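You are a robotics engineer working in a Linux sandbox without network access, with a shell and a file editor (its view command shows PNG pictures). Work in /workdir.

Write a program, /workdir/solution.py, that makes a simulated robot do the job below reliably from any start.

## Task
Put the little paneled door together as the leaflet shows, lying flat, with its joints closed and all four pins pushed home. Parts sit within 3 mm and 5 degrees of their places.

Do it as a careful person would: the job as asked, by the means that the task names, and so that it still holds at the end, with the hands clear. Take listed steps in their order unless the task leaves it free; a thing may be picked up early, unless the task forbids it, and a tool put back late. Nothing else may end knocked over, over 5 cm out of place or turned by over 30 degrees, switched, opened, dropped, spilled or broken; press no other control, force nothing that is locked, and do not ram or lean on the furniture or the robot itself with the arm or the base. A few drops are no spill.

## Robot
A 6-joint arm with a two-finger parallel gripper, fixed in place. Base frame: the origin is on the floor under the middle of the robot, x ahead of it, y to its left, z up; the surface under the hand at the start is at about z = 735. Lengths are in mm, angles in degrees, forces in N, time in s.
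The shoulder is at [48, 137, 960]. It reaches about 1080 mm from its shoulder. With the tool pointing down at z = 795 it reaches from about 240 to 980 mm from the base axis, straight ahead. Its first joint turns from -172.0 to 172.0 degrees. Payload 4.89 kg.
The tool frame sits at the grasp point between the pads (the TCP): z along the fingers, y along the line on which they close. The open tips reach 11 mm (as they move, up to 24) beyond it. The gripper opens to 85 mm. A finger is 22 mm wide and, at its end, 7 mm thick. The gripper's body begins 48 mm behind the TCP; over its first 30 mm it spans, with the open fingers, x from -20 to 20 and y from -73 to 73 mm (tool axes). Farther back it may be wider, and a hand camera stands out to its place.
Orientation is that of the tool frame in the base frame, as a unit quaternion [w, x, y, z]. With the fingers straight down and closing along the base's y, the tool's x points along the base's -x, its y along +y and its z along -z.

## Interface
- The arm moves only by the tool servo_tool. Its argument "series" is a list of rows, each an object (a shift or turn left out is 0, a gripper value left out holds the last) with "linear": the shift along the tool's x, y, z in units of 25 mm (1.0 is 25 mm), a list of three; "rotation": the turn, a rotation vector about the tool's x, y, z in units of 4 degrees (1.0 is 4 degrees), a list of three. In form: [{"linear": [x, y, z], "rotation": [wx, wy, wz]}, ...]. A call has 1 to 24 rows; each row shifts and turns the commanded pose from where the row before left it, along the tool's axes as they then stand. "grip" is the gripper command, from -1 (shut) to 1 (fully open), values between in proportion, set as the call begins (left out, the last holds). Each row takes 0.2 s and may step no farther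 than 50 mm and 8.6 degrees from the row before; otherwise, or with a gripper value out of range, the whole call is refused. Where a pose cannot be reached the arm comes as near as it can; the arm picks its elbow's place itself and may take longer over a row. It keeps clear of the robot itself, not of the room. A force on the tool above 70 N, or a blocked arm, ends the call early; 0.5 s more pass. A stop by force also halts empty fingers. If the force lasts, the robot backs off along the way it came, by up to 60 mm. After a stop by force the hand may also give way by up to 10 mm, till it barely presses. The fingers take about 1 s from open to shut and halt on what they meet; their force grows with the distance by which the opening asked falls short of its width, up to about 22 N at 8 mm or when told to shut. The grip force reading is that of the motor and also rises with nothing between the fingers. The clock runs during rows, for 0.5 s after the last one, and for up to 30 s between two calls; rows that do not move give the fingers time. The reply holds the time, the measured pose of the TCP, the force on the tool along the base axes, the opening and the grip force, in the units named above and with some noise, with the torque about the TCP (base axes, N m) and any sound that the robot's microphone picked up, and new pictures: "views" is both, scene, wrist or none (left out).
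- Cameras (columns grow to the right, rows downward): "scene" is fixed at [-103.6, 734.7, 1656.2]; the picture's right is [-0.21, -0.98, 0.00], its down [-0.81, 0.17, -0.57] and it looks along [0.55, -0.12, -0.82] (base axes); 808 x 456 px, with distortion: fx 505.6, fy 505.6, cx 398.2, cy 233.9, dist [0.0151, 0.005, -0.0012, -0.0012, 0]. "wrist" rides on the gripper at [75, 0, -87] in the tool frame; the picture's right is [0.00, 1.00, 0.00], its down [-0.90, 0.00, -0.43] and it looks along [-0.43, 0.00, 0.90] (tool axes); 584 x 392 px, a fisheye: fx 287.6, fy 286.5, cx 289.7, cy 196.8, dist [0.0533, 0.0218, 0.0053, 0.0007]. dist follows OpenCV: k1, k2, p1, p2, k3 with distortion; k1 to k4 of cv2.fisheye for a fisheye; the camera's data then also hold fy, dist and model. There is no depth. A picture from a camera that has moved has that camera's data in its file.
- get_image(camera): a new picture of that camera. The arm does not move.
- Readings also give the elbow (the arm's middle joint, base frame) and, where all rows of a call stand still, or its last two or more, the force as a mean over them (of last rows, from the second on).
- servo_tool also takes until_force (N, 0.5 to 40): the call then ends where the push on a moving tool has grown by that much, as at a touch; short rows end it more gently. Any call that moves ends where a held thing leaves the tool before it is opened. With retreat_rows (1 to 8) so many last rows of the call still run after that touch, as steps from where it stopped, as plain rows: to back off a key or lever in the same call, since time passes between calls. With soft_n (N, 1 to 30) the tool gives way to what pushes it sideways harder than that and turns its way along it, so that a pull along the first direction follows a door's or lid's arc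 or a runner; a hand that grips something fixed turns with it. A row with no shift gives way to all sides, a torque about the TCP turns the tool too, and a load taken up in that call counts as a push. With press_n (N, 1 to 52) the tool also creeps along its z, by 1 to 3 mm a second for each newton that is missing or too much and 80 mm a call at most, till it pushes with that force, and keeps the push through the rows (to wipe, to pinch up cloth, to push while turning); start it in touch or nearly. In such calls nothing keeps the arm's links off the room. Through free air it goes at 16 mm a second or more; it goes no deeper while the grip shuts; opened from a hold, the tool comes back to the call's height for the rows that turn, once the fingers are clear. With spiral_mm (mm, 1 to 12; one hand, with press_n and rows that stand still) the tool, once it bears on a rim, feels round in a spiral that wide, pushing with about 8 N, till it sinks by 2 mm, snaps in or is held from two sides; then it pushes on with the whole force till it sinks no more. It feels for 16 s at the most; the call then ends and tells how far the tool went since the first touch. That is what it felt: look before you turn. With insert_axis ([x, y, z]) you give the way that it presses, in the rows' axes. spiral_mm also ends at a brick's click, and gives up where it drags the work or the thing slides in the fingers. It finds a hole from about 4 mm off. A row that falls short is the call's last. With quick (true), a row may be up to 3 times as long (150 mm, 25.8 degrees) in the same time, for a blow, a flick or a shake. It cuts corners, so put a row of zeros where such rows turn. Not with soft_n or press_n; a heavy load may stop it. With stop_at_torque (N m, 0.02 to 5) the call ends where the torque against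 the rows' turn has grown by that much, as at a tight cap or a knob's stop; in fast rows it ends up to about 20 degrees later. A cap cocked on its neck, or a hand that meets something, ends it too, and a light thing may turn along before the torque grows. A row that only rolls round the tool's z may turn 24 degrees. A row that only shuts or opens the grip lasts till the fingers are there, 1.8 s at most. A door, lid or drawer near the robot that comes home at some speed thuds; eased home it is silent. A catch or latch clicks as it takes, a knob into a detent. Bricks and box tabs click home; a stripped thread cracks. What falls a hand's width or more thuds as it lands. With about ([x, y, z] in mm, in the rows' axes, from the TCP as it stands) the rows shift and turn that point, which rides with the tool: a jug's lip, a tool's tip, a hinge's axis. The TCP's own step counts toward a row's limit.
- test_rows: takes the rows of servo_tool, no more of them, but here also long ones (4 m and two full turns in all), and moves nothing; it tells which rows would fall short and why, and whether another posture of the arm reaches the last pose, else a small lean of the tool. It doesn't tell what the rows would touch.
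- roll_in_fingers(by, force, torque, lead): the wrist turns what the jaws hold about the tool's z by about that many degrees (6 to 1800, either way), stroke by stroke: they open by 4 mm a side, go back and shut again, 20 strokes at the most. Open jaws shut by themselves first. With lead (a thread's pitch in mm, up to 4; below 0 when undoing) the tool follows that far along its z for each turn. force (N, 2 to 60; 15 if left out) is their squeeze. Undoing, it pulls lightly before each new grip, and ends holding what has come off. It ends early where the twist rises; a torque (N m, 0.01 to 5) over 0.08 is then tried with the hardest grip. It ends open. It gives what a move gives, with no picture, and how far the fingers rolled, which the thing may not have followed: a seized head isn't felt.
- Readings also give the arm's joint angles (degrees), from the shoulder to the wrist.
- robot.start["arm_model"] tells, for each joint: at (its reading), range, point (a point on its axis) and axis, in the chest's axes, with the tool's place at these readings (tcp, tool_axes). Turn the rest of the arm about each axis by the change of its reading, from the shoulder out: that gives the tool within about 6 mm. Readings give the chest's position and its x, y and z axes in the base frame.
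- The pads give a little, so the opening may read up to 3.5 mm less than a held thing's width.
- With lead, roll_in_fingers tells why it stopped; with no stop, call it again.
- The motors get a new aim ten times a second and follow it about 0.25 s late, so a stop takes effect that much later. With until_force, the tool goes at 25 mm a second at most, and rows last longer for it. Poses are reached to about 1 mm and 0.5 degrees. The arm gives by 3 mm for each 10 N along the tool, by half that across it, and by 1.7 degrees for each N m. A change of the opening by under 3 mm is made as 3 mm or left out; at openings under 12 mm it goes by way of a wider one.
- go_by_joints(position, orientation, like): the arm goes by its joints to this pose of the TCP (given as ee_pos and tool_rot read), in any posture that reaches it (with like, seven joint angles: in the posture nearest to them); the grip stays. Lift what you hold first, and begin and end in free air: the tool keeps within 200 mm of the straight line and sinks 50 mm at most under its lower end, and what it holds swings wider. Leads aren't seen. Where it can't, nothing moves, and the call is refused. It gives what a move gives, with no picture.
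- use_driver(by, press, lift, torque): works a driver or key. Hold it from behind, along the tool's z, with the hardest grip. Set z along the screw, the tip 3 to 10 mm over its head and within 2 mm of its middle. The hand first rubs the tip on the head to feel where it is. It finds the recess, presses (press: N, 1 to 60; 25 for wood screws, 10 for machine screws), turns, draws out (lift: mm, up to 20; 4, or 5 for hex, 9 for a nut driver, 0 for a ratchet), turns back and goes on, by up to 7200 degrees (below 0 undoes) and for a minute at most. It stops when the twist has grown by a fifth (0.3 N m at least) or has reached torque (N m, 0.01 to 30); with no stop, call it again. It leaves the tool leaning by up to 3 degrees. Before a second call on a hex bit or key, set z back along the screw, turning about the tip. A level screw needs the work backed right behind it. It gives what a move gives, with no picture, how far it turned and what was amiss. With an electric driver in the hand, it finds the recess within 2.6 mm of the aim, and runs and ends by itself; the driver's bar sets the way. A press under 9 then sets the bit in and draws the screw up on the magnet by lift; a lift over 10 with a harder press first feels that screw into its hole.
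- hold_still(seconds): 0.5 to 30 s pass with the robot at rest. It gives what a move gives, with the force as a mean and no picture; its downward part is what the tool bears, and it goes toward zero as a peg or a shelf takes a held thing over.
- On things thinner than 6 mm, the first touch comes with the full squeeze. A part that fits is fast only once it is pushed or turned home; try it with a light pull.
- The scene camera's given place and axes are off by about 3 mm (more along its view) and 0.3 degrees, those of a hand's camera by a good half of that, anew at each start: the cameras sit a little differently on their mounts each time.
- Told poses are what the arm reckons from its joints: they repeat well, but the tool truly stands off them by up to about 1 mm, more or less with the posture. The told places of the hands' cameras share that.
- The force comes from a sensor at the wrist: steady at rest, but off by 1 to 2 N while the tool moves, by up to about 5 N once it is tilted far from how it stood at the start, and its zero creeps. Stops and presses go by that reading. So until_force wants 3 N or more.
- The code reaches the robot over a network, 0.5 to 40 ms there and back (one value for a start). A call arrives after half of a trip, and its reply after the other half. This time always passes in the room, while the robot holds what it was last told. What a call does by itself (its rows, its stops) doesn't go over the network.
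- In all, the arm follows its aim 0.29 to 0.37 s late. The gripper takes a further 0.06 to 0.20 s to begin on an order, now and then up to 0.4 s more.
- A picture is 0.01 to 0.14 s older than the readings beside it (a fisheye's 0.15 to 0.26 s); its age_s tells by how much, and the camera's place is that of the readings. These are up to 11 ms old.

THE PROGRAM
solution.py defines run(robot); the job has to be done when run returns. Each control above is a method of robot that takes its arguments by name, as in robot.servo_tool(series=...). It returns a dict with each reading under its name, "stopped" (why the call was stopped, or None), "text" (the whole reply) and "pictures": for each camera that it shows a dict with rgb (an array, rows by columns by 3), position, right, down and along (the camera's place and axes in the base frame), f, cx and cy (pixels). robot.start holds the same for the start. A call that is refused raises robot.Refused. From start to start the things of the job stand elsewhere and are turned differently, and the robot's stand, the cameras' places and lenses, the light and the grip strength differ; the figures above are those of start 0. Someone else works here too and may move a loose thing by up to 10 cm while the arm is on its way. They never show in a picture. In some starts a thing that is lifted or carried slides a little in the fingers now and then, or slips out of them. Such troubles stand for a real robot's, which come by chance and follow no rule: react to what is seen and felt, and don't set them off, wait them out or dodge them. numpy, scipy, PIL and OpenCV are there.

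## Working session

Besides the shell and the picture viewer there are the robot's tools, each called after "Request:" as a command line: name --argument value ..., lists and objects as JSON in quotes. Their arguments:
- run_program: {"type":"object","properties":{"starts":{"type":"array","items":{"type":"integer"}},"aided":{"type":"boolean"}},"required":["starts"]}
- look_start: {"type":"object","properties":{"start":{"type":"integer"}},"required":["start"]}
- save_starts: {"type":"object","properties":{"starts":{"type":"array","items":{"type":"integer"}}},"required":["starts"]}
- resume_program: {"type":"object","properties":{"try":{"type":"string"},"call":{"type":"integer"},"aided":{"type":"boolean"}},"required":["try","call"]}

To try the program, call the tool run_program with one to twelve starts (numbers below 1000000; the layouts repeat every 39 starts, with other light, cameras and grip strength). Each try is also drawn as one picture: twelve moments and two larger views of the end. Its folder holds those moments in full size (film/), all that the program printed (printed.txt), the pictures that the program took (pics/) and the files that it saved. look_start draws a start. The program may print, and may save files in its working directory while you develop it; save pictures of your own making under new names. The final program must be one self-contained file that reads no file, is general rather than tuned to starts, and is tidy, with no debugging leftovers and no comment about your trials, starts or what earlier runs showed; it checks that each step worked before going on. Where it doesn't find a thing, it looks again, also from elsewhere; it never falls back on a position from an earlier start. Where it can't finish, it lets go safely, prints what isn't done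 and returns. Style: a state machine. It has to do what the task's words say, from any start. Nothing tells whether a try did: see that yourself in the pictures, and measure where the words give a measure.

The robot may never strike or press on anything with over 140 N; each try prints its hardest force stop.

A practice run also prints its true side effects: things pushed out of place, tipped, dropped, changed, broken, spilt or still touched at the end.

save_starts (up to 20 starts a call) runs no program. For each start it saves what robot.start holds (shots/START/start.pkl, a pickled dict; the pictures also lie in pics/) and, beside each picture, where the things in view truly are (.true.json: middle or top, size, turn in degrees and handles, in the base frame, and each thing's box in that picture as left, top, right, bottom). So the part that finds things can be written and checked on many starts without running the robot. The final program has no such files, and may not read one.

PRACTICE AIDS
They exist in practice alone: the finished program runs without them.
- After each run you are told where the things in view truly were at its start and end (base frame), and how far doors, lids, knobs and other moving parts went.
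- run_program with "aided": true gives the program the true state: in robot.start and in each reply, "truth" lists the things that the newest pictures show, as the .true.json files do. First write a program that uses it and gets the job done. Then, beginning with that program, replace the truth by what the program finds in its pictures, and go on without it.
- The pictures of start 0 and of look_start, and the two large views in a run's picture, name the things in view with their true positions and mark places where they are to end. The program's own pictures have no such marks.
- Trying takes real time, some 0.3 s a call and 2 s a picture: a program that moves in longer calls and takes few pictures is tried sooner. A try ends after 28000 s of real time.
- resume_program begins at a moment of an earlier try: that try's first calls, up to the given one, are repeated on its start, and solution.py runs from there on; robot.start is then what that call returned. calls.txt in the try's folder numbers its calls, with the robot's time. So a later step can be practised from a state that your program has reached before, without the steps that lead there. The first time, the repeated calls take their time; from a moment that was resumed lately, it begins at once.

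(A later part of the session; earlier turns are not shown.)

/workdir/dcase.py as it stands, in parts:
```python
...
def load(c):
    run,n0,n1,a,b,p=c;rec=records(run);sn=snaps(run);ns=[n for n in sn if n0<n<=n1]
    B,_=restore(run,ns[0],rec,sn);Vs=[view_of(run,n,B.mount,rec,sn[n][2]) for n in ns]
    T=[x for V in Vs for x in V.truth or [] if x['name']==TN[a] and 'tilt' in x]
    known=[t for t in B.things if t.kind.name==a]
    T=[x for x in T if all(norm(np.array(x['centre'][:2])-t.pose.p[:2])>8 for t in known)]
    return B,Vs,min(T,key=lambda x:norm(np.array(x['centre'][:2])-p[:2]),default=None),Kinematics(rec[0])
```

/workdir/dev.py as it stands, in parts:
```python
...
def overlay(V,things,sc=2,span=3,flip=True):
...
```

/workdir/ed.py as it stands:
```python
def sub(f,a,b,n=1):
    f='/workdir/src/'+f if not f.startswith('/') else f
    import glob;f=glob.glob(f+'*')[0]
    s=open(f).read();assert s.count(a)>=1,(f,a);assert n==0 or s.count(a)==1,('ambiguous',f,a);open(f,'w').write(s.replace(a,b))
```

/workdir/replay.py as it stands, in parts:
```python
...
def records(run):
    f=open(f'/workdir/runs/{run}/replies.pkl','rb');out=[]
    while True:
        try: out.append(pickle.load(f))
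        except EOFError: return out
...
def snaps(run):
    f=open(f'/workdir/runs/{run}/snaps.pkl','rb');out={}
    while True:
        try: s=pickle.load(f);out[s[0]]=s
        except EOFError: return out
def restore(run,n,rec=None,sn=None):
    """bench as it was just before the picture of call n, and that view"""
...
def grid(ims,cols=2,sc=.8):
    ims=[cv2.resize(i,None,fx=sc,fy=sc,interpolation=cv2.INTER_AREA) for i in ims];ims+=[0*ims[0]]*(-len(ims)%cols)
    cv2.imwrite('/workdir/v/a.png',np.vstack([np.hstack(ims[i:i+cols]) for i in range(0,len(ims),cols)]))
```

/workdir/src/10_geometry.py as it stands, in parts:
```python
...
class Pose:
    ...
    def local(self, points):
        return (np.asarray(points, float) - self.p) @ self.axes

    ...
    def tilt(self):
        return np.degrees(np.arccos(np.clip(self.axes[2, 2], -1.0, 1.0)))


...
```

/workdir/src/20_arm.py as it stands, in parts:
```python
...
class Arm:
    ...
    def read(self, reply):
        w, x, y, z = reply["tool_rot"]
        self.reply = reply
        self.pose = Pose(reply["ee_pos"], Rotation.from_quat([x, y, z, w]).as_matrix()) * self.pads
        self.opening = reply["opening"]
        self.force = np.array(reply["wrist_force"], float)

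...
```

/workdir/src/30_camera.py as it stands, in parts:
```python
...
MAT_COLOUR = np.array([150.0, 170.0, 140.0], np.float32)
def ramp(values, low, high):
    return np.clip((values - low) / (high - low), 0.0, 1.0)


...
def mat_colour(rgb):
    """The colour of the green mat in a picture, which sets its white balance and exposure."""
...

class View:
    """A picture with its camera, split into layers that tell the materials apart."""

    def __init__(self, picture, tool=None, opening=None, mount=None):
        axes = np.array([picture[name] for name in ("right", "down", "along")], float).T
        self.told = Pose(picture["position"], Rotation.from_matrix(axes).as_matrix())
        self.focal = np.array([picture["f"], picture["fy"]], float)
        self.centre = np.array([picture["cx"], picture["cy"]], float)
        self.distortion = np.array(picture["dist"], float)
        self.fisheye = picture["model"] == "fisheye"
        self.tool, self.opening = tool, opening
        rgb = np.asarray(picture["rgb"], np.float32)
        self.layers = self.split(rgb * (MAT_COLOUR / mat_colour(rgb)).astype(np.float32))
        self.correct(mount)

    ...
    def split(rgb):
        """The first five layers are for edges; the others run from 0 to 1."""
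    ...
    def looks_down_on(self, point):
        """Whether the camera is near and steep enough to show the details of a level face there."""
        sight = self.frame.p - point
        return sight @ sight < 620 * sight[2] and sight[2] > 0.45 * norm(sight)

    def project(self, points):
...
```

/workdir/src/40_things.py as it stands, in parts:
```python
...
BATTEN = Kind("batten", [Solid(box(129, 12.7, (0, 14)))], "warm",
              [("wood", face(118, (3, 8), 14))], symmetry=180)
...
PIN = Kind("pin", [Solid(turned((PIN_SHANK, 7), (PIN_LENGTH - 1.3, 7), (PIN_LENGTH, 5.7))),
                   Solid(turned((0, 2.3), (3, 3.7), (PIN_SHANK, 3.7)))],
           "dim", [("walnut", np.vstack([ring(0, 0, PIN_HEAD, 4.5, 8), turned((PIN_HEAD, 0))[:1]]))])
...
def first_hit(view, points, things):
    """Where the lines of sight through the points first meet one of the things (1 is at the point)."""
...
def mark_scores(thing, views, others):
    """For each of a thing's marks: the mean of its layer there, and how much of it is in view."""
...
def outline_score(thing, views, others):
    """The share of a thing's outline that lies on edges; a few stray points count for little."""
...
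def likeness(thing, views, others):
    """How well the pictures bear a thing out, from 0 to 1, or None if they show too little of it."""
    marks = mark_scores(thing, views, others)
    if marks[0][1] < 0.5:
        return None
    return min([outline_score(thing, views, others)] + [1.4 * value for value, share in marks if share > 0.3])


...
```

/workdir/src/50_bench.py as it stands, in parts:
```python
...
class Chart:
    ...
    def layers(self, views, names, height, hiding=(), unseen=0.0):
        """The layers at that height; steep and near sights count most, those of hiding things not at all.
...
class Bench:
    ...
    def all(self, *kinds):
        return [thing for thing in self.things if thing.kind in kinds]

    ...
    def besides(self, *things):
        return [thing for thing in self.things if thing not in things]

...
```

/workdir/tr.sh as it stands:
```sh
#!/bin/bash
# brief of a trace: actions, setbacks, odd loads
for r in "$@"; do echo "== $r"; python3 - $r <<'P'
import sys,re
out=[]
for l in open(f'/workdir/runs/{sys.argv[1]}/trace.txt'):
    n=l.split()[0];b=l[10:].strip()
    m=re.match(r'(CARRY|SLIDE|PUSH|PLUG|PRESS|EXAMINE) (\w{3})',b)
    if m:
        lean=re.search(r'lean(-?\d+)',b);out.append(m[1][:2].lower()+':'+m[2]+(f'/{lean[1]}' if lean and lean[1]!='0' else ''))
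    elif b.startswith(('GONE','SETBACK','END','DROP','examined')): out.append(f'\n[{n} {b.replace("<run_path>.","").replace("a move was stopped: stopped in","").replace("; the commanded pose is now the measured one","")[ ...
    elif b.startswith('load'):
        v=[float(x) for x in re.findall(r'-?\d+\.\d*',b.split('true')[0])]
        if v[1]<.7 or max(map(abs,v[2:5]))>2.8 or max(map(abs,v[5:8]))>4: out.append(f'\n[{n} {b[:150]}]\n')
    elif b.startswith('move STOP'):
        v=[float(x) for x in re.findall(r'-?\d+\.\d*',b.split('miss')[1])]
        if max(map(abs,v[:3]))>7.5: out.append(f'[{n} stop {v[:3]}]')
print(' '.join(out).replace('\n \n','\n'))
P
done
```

```bash
cd /workdir && ./tr.sh 020_start15 020_start21 020_start25 | cut -c1-260; cat dev.py | head -60
```

```text
== 020_start15
ex:pin 
[24 examined 0.89 pin holder(-215.0,-225.4,0.1d) L-]
 ca:kno 
[30 SETBACK the knob stile is not in the fingers @ ['bring', 'carry', 'lift', 'check_hold']]
 ca:mid 
[73 GONE end rail(-223.8,-56.5,-83.1d) L0.29]
[73 SETBACK the end rail is not where it was @ ['bring', 'carry', 'look_at', 'look']]
 sl:mid ca:end sl:end ca:kno ca:end sl:end pl:pin/32 pr:pin pl:pin pr:pin ca:pan sl:pan pu:pan/8 
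[249 GONE end rail(-89.2,-64.3,-90.2d) L0.07 SET middle rail(0.9,-64.6,89.8d) L0.07 SET]
[249 SETBACK the end rail is not where it was @ ['push_home', 'push', 'look_at', 'look']]
[278 SETBACK the middle rail is not to be seen @ ['run', 'survey']]
[307 SETBACK the middle rail is not to be seen @ ['run', 'survey']]
 ex:mid 
[343 examined 0.81 middle rail(-0.6,-64.7,90.1d,PERCHED z1 t4) L-]
[343 SETBACK the middle rail is not to be seen @ ['run', 'survey']]
[343 END cpu 179]

== 020_start21
ex:pin 
[24 examined 0.82 pin holder(-214.5,-225.9,0.0d) L-]
 ex:pin 
[46 examined 0.82 pin holder(-214.5,-225.8,0.0d) L-]
 ca:end sl:end ca:kno ca:mid sl:mid pl:pin ca:end sl:end pl:pin pr:pin pl:pin pr:pin ca:pan 
[188 GONE end rail(-90.0,-65.0,-90.0d) L0.07 SET middle rail(-0.1,-64.6,89.8d) L0.00 SET]
[188 SETBACK the end rail is not where it was @ ['carry', 'take', 'look_at', 'look']]
 ex:mid 
[224 examined 0.00 middle rail(-0.0,-76.1,90.0d) L-]
[224 SETBACK the middle rail is not to be seen @ ['run', 'survey']]
 ex:mid 
[260 examined 0.98 middle rail(0.0,-65.1,90.0d) L-]
 ex:mid 
[267 examined 0.00 middle rail(0.0,-81.3,90.2d) L-]
[267 SETBACK the middle rail is not to be seen @ ['run', 'survey']]
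 ex:mid 
[303 examined 0.00 middle rail(-0.2,-76.7,90.1d) L-]
 ex:mid 
[310 examined 0.99 middle rail(0.2,-64.9,90.0d) L-]
[310 SETBACK the middle rail is not to be seen @ ['run', 'survey']]
 ex:mid 
[346 examined 0.00 middle rail(0.1,-79.9,90.1d) L-]
[346 SETBACK the middle rail is not to be seen @ ['run', 'survey']]
 ex:mid 
[382 examined 0.00 middle rail(0.0,-83.9,90.2d) L-]
[382 SETBACK the middle rail is not to be seen @ ['run', 'survey']]
[382 END cpu 291]

== 020_start25
ca:end sl:end ca:mid sl:mid ca:kno ca:end 
[82 SETBACK  row 6: the held thing left the tool @ ['carry', 'set_down', 'travel', 'go']]
 ex:end 
[120 examined 0.37 end rail(270.3,-85.8,94.3d,PERCHED z19 t6) L-]
[120 SETBACK the end rail is not to be seen @ ['run', 'survey']]
 ex:end 
[156 examined 0.29 end rail(291.3,-84.9,94.4d,PERCHED z1 t6) L-]
 ex:end 
[163 examined 0.35 end rail(270.2,-85.9,94.1d,PERCHED z20 t5) L-]
[163 SETBACK the end rail is not to be seen @ ['run', 'survey']]
 ex:end 
[199 examined 0.30 end rail(290.9,-85.0,94.6d,PERCHED z1 t5) L-]
 ex:end 
[206 examined 0.37 end rail(270.3,-85.8,94.3d,PERCHED z19 t5) L-]
[206 SETBACK the end rail is not to be seen @ ['run', 'survey']]
 ex:end 
[242 examined 0.39 end rail(270.6,-85.8,94.3d,PERCHED z19 t5) L-]
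[242 SETBACK the end rail is not to be seen @ ['run', 'survey']]
 ex:end 
[278 examined 0.28 end rail(291.3,-84.8,94.4d,PERCHED z1 t6) L-]
 ex:end 
[285 examined 0.36 end rail(270.5,-85.9,94.2d,PERCHED z19 t5) L-]
[285 SETBACK the end rail is not to be seen @ ['run', 'survey']]
[285 END cpu 237]

import pickle,glob,json,sys,time
for _f in sorted(glob.glob('/workdir/src/*.py')): exec(compile(open(_f).read(),_f,'exec'))
np.set_printoptions(linewidth=200,suppress=True,precision=2)
def survey(s):
    d=pickle.load(open(glob.glob(f'/workdir/runs/*_start{s}/survey.pkl')[0],'rb'))
    d['V']=[]
    for v in d['views']:
        V=View(v['pic'],Pose(v['p'],v['axes']),v['opening']);V.rgb=v['pic']['rgb'];d['V'].append(V)
    return d
STARTS=[0,6,8,9,10,12,17,22,23,32,34,37,43,69]
NAMES={'hinge stile':(HINGE_STILE,0),'knob stile':(KNOB_STILE,0),'drilled end rail':(END_RAIL,-90),'double-grooved rail':(MIDDLE_RAIL,-90),'raised panel':(PANEL,-90),'walnut pin':(PIN,0),'pin holder':(HOLDER,0)}
def true_things(truth):
    out=[]
    for t in truth:
        if t['name'] in NAMES and 'yaw' in t:
            k,a=NAMES[t['name']]
            th=Thing(k,flat(t['centre'][0],t['centre'][1],t['foot_top_z'][0],t['yaw']+a),[0,1] if k is PIN else LEVEL);th.tilt=t['tilt'];th.true=th.pose
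            if not any(o.kind is k and norm(o.pose.p-th.pose.p)<5 for o in out): out.append(th)
    return out
def overlay(V,things,sc=2,span=3,flip=True):
    im=cv2.resize(V.rgb[...,::-1],None,fx=sc,fy=sc,interpolation=cv2.INTER_CUBIC)
    for t in things:
        f=outline_fit(V,t,[o for o in things if o is not t],span)
        if f and len(f[0]):
            for p,o,ok in zip(V.project(f[0]),f[1],f[2]):
                col=(0,0,0) if not ok else (255,0,0) if o<-.7 else (0,0,255) if o>.7 else (0,255,0)
                cv2.circle(im,tuple(np.rint(((p+.5)*sc-.5)*16).astype(int)),14,col,-1,shift=4)
    return im[::-1,::-1] if flip else im
```

```bash
cd /workdir && export OMP_NUM_THREADS=1 OPENBLAS_NUM_THREADS=1 && cat > f1.py <<'E'
exec(open('replay.py').read())
ims=[]
for a in sys.argv[1:]:
    run,n,k=a.split(':');n=int(n);k=globals()[k]
    B,V=restore(run,n)
    for t in B.all(k):
        o=B.besides(t);p=B.home.local(t.pose.p);print(n,p,likeness(t,[V],o),outline_score(t,[V],o),np.round(mark_scores(t,[V],o),2).tolist())
    ims.append(overlay(V,B.things))
grid(ims,sc=.7)
E
python3 f1.py 020_start15:249:END_RAIL 020_start21:188:END_RAIL 020_start15:73:END_RAIL 020_start21:188:MIDDLE_RAIL
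```

```text
249 [ 91.   -65.18   0.  ] 0.6943425273895264 0.8953488372093024 [[0.73, 1.0], [0.5, 0.5], [1.0, 0.5]]
249 [-89.22 -64.28   0.  ] 0.06886633104748195 0.6106194690265486 [[0.05, 1.0], [0.22, 0.5], [1.0, 0.5]]
188 [ 89.75 -64.65   0.  ] None 0.8913043478260869 [[0.1, 0.06], [0.2, 0.5], [0.87, 0.5]]
188 [-90.03 -65.     0.  ] 0.07405629091792636 0.8173076923076923 [[0.05, 1.0], [0.56, 0.5], [1.0, 0.5]]
73 [-223.78  -56.48    0.  ] 0.29251457585228813 0.873015873015873 [[0.21, 1.0], [0.45, 0.8], [0.86, 1.0]]
73 [ 270.05 -138.13    0.  ] None 0.9436619718309859 [[0.6, 0.17], [0.4, 0.5], [0.85, 0.5]]
188 [ -0.13 -64.59   0.  ] 0.0013393529846022526 1.0 [[0.0, 0.67], [0.0, 0.0], [0.0, 0.0]]
```

View /workdir/v/a.png

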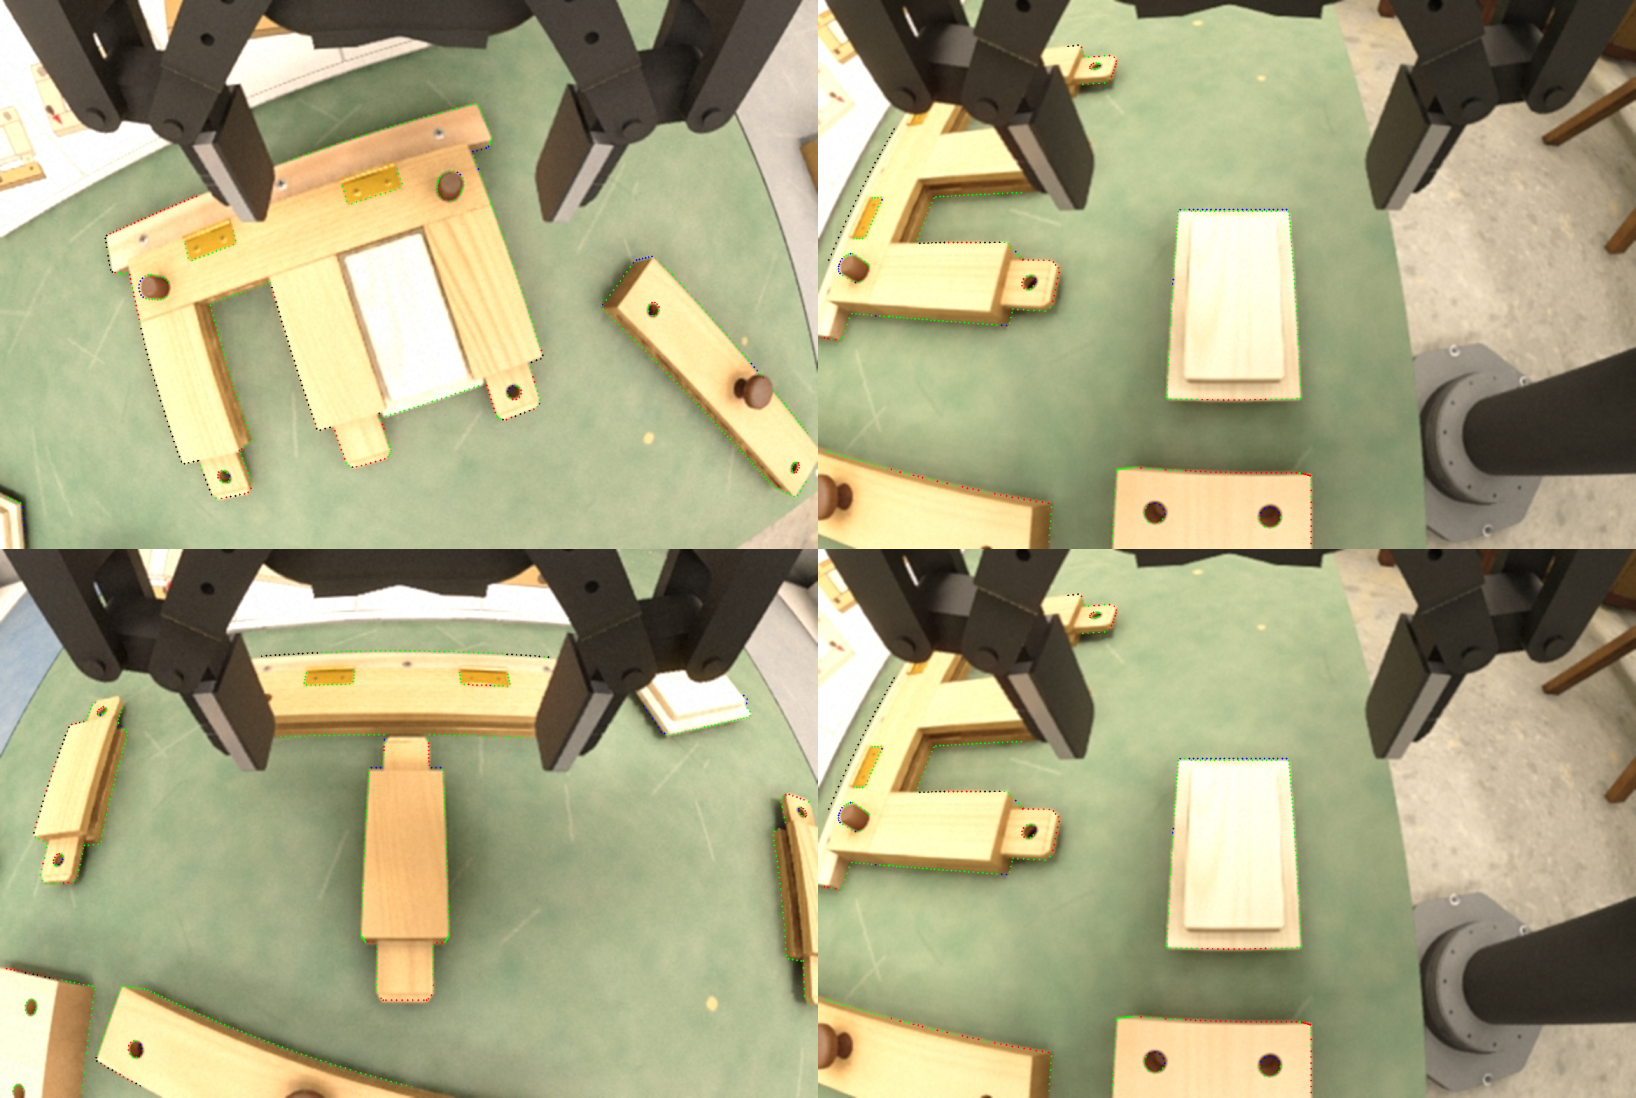

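```bash
cd /workdir && export OMP_NUM_THREADS=1 OPENBLAS_NUM_THREADS=1 && cat > f2.py <<'E'
exec(open('replay.py').read())
for a in sys.argv[1:]:
    run,n=a.split(':');n=int(n)
    B,V=restore(run,n);rgb=V.rgb.astype(np.float32);m=mat_colour(rgb);print(a,'mat',m)
    for t in B.things:
        if t.kind is PIN: continue
        pts=t.pose(t.kind.marks[0][1]);px=V.project(pts);ok=(V.read(V.clear,px)>.99)&(first_hit(V,pts,B.besides(t))>.995)
        if ok.sum()<3: continue
        c=np.array([np.median(V.read(rgb[...,i].copy(),px)[ok]) for i in range(3)]);print('  ',t.kind.name,c,c*MAT_COLOUR/m,'warm',np.median(V.read(V.layers['warm'],px)[ok]))
E
python3 f2.py 020_start15:249 020_start21:188 020_start15:73
```

```text
020_start15:249 mat [185.92 195.12 153.84]
   batten [247.88 189.22 134.19] [199.99 164.86 122.11] warm 56.504517
   hinge stile [254.05 233.63 160.61] [204.96 203.56 146.16] warm 18.283062
   end rail [254.36 231.58 159.87] [205.21 201.76 145.49] warm 21.896603
   middle rail [254.58 248.19 181.86] [205.4  216.24 165.5 ] warm 1.352215
   panel [254.74 254.45 250.54] [205.53 221.69 228.  ] warm -22.906696
   knob stile [254.74 243.27 178.61] [205.53 211.95 162.54] warm 6.643852
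   end rail [254.41 253.68 190.61] [205.26 221.02 173.46] warm -6.669386
020_start21:188 mat [180.96 192.05 145.16]
   batten [253.02 250.55 202.84] [209.73 221.79 195.63] warm -8.265735
   hinge stile [254.48 253.3  184.1 ] [210.94 224.22 177.56] warm -4.022237
   knob stile [254.91 248.03 181.97] [211.3  219.56 175.51] warm 2.7009351
   end rail [254.69 254.12 191.98] [211.11 224.95 185.16] warm -6.45252
   middle rail [254.75 254.7  193.34] [211.17 225.46 186.47] warm -6.7926326
   panel [254.66 254.3  229.9 ] [211.09 225.1  221.73] warm -17.418226
   pin holder [254.52 222.46 166.64] [210.97 196.93 160.71] warm 28.329819
020_start15:73 mat [175.6  185.72 144.8 ]
   batten [254.58 236.51 182.17] [217.47 216.49 176.13] warm 12.625139
   hinge stile [254.61 233.84 158.56] [217.49 214.05 153.31] warm 22.531855
   end rail [254.36 249.78 179.02] [217.28 228.64 173.09] warm 1.7891402
   end rail [254.27 237.86 168.52] [217.2  217.73 162.94] warm 16.16161
   middle rail [247.79 190.66 120.64] [211.67 174.52 116.64] warm 64.8471
   panel [254.64 254.59 254.91] [217.52 233.04 246.46] warm -24.221298
   pin holder [254.53 253.97 222.47] [217.42 232.47 215.09] warm -14.963166
   knob stile [254.78 243.   176.17] [217.64 222.43 170.33] warm 9.813053
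```

```bash
cd /workdir && export OMP_NUM_THREADS=1 OPENBLAS_NUM_THREADS=1 && cat > f3.py <<'E'
exec(open('replay.py').read())
# likeness of all known things in every recorded view
out={}
for run in sys.argv[2:]:
    rec=records(run);sn=snaps(run)
    for n in sorted(sn):
        if sn[n][1] is None or sn[n][6]: continue
        B,V=restore(run,n,rec,sn)
        for i,t in enumerate(B.things):
            if t.kind is BATTEN or not V.looks_down_on(t.middle): continue
            o=B.besides(t);l=likeness(t,[V],o)
            if l is not None: out[run,n,i,t.kind.name]=(l,outline_score(t,[V],o))
pickle.dump(out,open(sys.argv[1],'wb'))
E
ls runs | tail -22 | tr '\n' ' '
(python3 f3.py /tmp/old_a.pkl 020_start15 020_start21 020_start16 020_start18 & python3 f3.py /tmp/old_b.pkl 020_start19 020_start20 020_start24 020_start25; wait)
python3 - <<'E'
exec(open('ed.py').read())
sub('30','''class View:
    """A picture''','''def unclipped(rgb):
    """Restores the red of over-exposed wood from its green and blue."""
    red, green, blue = cv2.split(rgb)
    return cv2.merge([red + ramp(red, 244, 252) * np.maximum(1.8 * green - 0.8 * blue - red, 0), green, blue])


class View:
    """A picture''')
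sub('30',"self.split(rgb * (MAT_COLOUR","self.split(unclipped(rgb) * (MAT_COLOUR")
E
(python3 f3.py /tmp/new_a.pkl 020_start15 020_start21 020_start16 020_start18 & python3 f3.py /tmp/new_b.pkl 020_start19 020_start20 020_start24 020_start25; wait)
cat > f4.py <<'E'
import pickle,numpy as np
L=lambda p:{**pickle.load(open(f'/tmp/{p}_a.pkl','rb')),**pickle.load(open(f'/tmp/{p}_b.pkl','rb'))}
o,n=L('old'),L('new')
for k in sorted({k[3] for k in o}):
    ks=[q for q in o if q[3]==k and q in n]
    print(f'{k:12s}',len(ks),*(np.round(np.percentile([d[q][0] for q in ks],[0,1,5,25,50]),2) for d in (o,n)))
print([(q[0][4:],q[1],q[3],round(float(o[q][0]),2),round(float(n[q][0]),2)) for q in n if n[q][0]<.6])
E
python3 f4.py
```

```text
017_start17 017_start7 017_start8 017_start9 018_start13 018_start14 018_start2 018_start3 018_start4 018_start5 019_start14 019_start2 019_start3 019_start5 020_start15 020_start16 020_start18 020_start19 020_start20 020_start21 020_start24 020_start25 end rail     669 [0.06 0.31 0.88 0.99 1.  ] [0.31 0.8  0.93 0.99 1.  ]
hinge stile  437 [0.19 0.71 0.77 0.94 1.  ] [0.65 0.74 0.8  0.94 1.  ]
knob stile   321 [0.16 0.21 0.67 0.97 1.  ] [0.14 0.22 0.73 0.99 1.  ]
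middle rail  310 [0.   0.38 0.92 0.99 1.  ] [0.75 0.87 0.95 0.99 1.  ]
panel        460 [0.39 0.41 0.57 0.91 1.  ] [0.39 0.41 0.54 0.91 1.  ]
pin          977 [0.38 0.75 0.95 1.   1.  ] [0.38 0.75 0.94 1.   1.  ]
pin holder   252 [0.57 0.62 0.75 0.97 1.  ] [0.85 0.89 0.95 1.   1.  ]
[('start15', 148, 'knob stile', 0.35, 0.33), ('start15', 251, 'panel', 0.6, 0.6), ('start15', 253, 'panel', 0.39, 0.39), ('start15', 257, 'panel', 0.51, 0.51), ('start15', 263, 'panel', 0.4, 0.4), ('start15', 271, 'panel', 0.51, 0.51), ('start15', 274, 'panel', 0.52, 0.52), ('start15', 280, 'panel', 0.6, 0.6), ('start15', 282, 'panel', 0.39, 0.39), ('start15', 286, 'panel', 0.5, 0.5), ('start15', 288, 'panel', 0.67, 0.59), ('start15', 292, 'panel', 0.41, 0.41), ('start15', 300, 'panel', 0.51, 0.51), ('start15', 303, 'panel', 0.52, 0.52), ('start15', 309, 'panel', 0.6, 0.6), ('start15', 311, 'panel', 0.39, 0.39), ('start15', 315, 'panel', 0.5, 0.5), ('start15', 321, 'panel', 0.41, 0.41), ('start15', 329, 'panel', 0.51, 0.51), ('start15', 332, 'panel', 0.52, 0.52), ('start15', 338, 'panel', 0.53, 0.53), ('start15', 343, 'panel', 0.46, 0.46), ('start21', 74, 'panel', 0.53, 0.53), ('start21', 84, 'knob stile', 0.19, 0.14), ('start21', 260, 'pin', 0.54, 0.54), ('start16', 79, 'end rail', 0.31, 0.31), ('start16', 91, 'panel', 0.6, 0.6), ('start16', 269, 'knob stile', 0.27, 0.27), ('start18', 91, 'knob stile', 0.21, 0.21), ('start18', 246, 'panel', 0.45, 0.45), ('start19', 192, 'knob stile', 0.55, 0.55), ('start19', 266, 'knob stile', 0.16, 0.16), ('start20', 157, 'panel', 0.44, 0.44), ('start20', 180, 'panel', 0.44, 0.45), ('start20', 299, 'panel', 0.58, 0.5), ('start24', 269, 'knob stile', 0.29, 0.29), ('start24', 271, 'panel', 0.57, 0.57), ('start24', 317, 'end rail', 0.55, 0.55), ('start24', 317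, 'pin', 0.38, 0.38), ('start24', 325, 'knob stile', 0.31, 0.31), ('start25', 75, 'knob stile', 0.18, 0.18), ('start25', 117, 'panel', 0.57, 0.54), ('start25', 160, 'panel', 0.53, 0.5), ('start25', 203, 'panel', 0.6, 0.56), ('start25', 239, 'panel', 0.56, 0.56), ('start25', 282, 'panel', 0.57, 0.55)]
```

```bash
cd /workdir && export OMP_NUM_THREADS=1 OPENBLAS_NUM_THREADS=1 && cat > f5.py <<'E'
exec(open('replay.py').read())
for run,n in (('020_start21',260),('020_start21',267),('020_start21',310)):
    B,V=restore(run,n)
    print([(t.kind.name,np.round(B.home.local(t.pose.p),0).tolist(),t.pose.tilt.round()) for t in B.things])
E
python3 f5.py; python3 f1.py 020_start25:120:END_RAIL 020_start25:118:END_RAIL 020_start25:116:END_RAIL 020_start25:156:END_RAIL 2>&1 | tail -3
```

```text
[('batten', [-0.0, 33.0, 0.0], np.float64(0.0)), ('hinge stile', [0.0, 0.0, 0.0], np.float64(0.0)), ('knob stile', [-218.0, -39.0, 0.0], np.float64(0.0)), ('end rail', [90.0, -65.0, 0.0], np.float64(0.0)), ('panel', [-94.0, -232.0, 0.0], np.float64(0.0)), ('panel', [-324.0, 111.0, 0.0], np.float64(0.0)), ('pin', [90.0, -5.0, 2.0], np.float64(0.0)), ('pin', [-306.0, -260.0, 0.0], np.float64(0.0)), ('pin', [-90.0, -5.0, 2.0], np.float64(0.0)), ('pin', [-237.0, -204.0, 9.0], np.float64(0.0)), ('pin holder', [-215.0, -226.0, 0.0], np.float64(0.0)), ('end rail', [-90.0, -65.0, 0.0], np.float64(0.0))]
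[('batten', [-0.0, 33.0, 0.0], np.float64(0.0)), ('hinge stile', [0.0, 0.0, 0.0], np.float64(0.0)), ('knob stile', [-218.0, -39.0, 0.0], np.float64(0.0)), ('end rail', [90.0, -65.0, 0.0], np.float64(0.0)), ('panel', [-94.0, -232.0, 0.0], np.float64(0.0)), ('panel', [-324.0, 111.0, 0.0], np.float64(0.0)), ('pin', [90.0, -5.0, 2.0], np.float64(0.0)), ('pin', [-306.0, -260.0, 0.0], np.float64(0.0)), ('pin', [-90.0, -5.0, 2.0], np.float64(0.0)), ('pin', [-237.0, -204.0, 9.0], np.float64(0.0)), ('pin holder', [-215.0, -226.0, 0.0], np.float64(0.0)), ('end rail', [-90.0, -65.0, 0.0], np.float64(0.0))]
[('batten', [-0.0, 33.0, 0.0], np.float64(0.0)), ('hinge stile', [0.0, 0.0, 0.0], np.float64(0.0)), ('knob stile', [-218.0, -39.0, 0.0], np.float64(0.0)), ('end rail', [90.0, -65.0, 0.0], np.float64(0.0)), ('panel', [-94.0, -232.0, 0.0], np.float64(0.0)), ('panel', [-324.0, 111.0, 0.0], np.float64(0.0)), ('pin', [90.0, -5.0, 2.0], np.float64(0.0)), ('pin', [-306.0, -260.0, 0.0], np.float64(0.0)), ('pin', [-90.0, -5.0, 1.0], np.float64(0.0)), ('pin', [-237.0, -204.0, 9.0], np.float64(0.0)), ('pin holder', [-215.0, -226.0, 0.0], np.float64(0.0)), ('end rail', [-90.0, -65.0, 0.0], np.float64(0.0))]
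        ~~~~~~~^^^^^^^
  File "<string>", line 56, in restore
KeyError: 118
```

View /workdir/v/a.png

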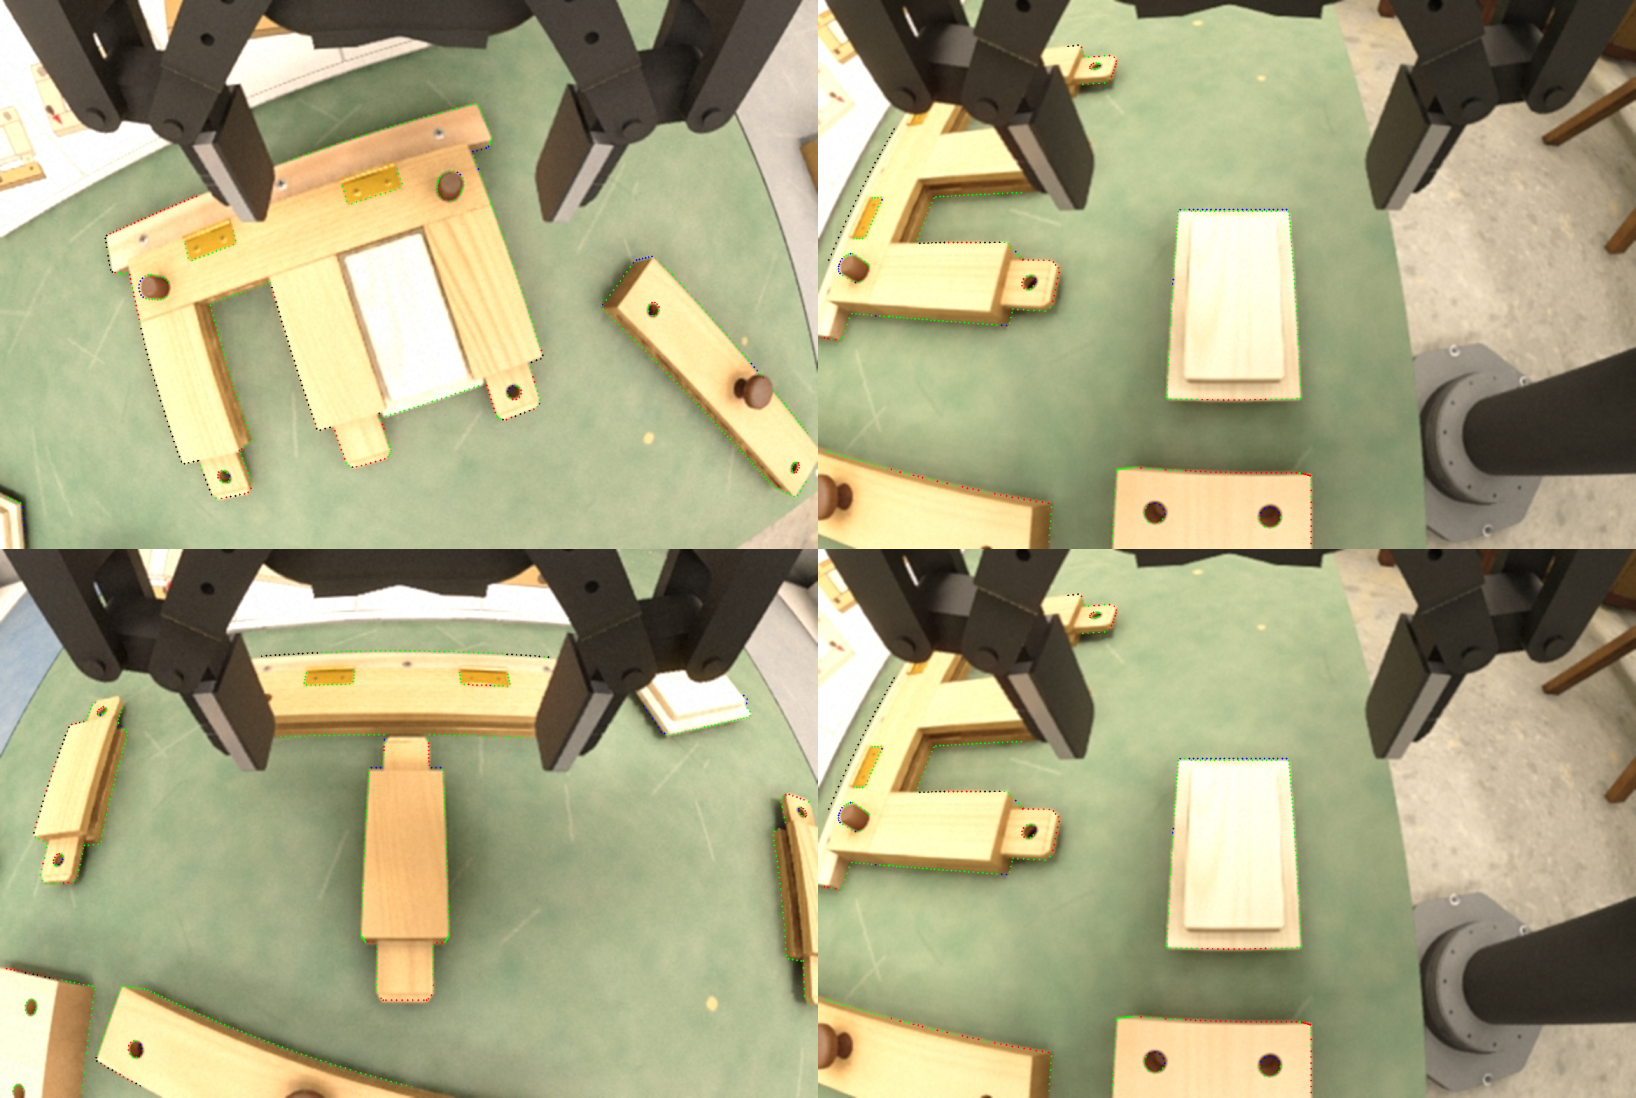

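```bash
cd /workdir && export OMP_NUM_THREADS=1 OPENBLAS_NUM_THREADS=1 && awk '$1>=186 && $1<=270' runs/020_start21/trace.txt | cut -c1-150 | head -20; cat > f6.py <<'E'
exec(open('replay.py').read())
run=sys.argv[1];lo,hi=map(int,sys.argv[2:4]);rec=records(run);sn=snaps(run)
ns=[n for n in sorted(sn) if lo<=n<=hi];print(ns)
ims=[]
for n in ns:
    B,V=restore(run,n,rec,sn);ims.append(overlay(V,B.things))
grid(ims,cols=int(sys.argv[4]) if len(sys.argv)>4 else 2,sc=float(sys.argv[5]) if len(sys.argv)>5 else .6)
E
python3 f6.py 020_start25 113 120
```

```text
186  425s CARRY panel(-93.7,-232.4,1.1d) L- turn1 lean0 op80 cost1 -> (-45,-197)
188  430s   GONE end rail(-90.0,-65.0,-90.0d) L0.07 SET middle rail(-0.1,-64.6,89.8d) L0.00 SET
188  430s SETBACK the end rail is not where it was @ ['carry', 'take', 'look_at', 'look']
217  507s EXAMINE middle rail(0.1,-87.3,90.2d) L-
224  552s   examined 0.00 middle rail(-0.0,-76.1,90.0d) L-
224  552s SETBACK the middle rail is not to be seen @ ['run', 'survey']
253  630s EXAMINE middle rail(-1.3,-73.4,89.8d,PERCHED z5 t7) L-
260  672s   examined 0.98 middle rail(0.0,-65.1,90.0d) L-
260  672s EXAMINE middle rail(0.0,-88.0,90.0d) L-
267  690s   examined 0.00 middle rail(0.0,-81.3,90.2d) L-
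267  690s SETBACK the middle rail is not to be seen @ ['run', 'survey']
[113, 115, 117, 120]
```

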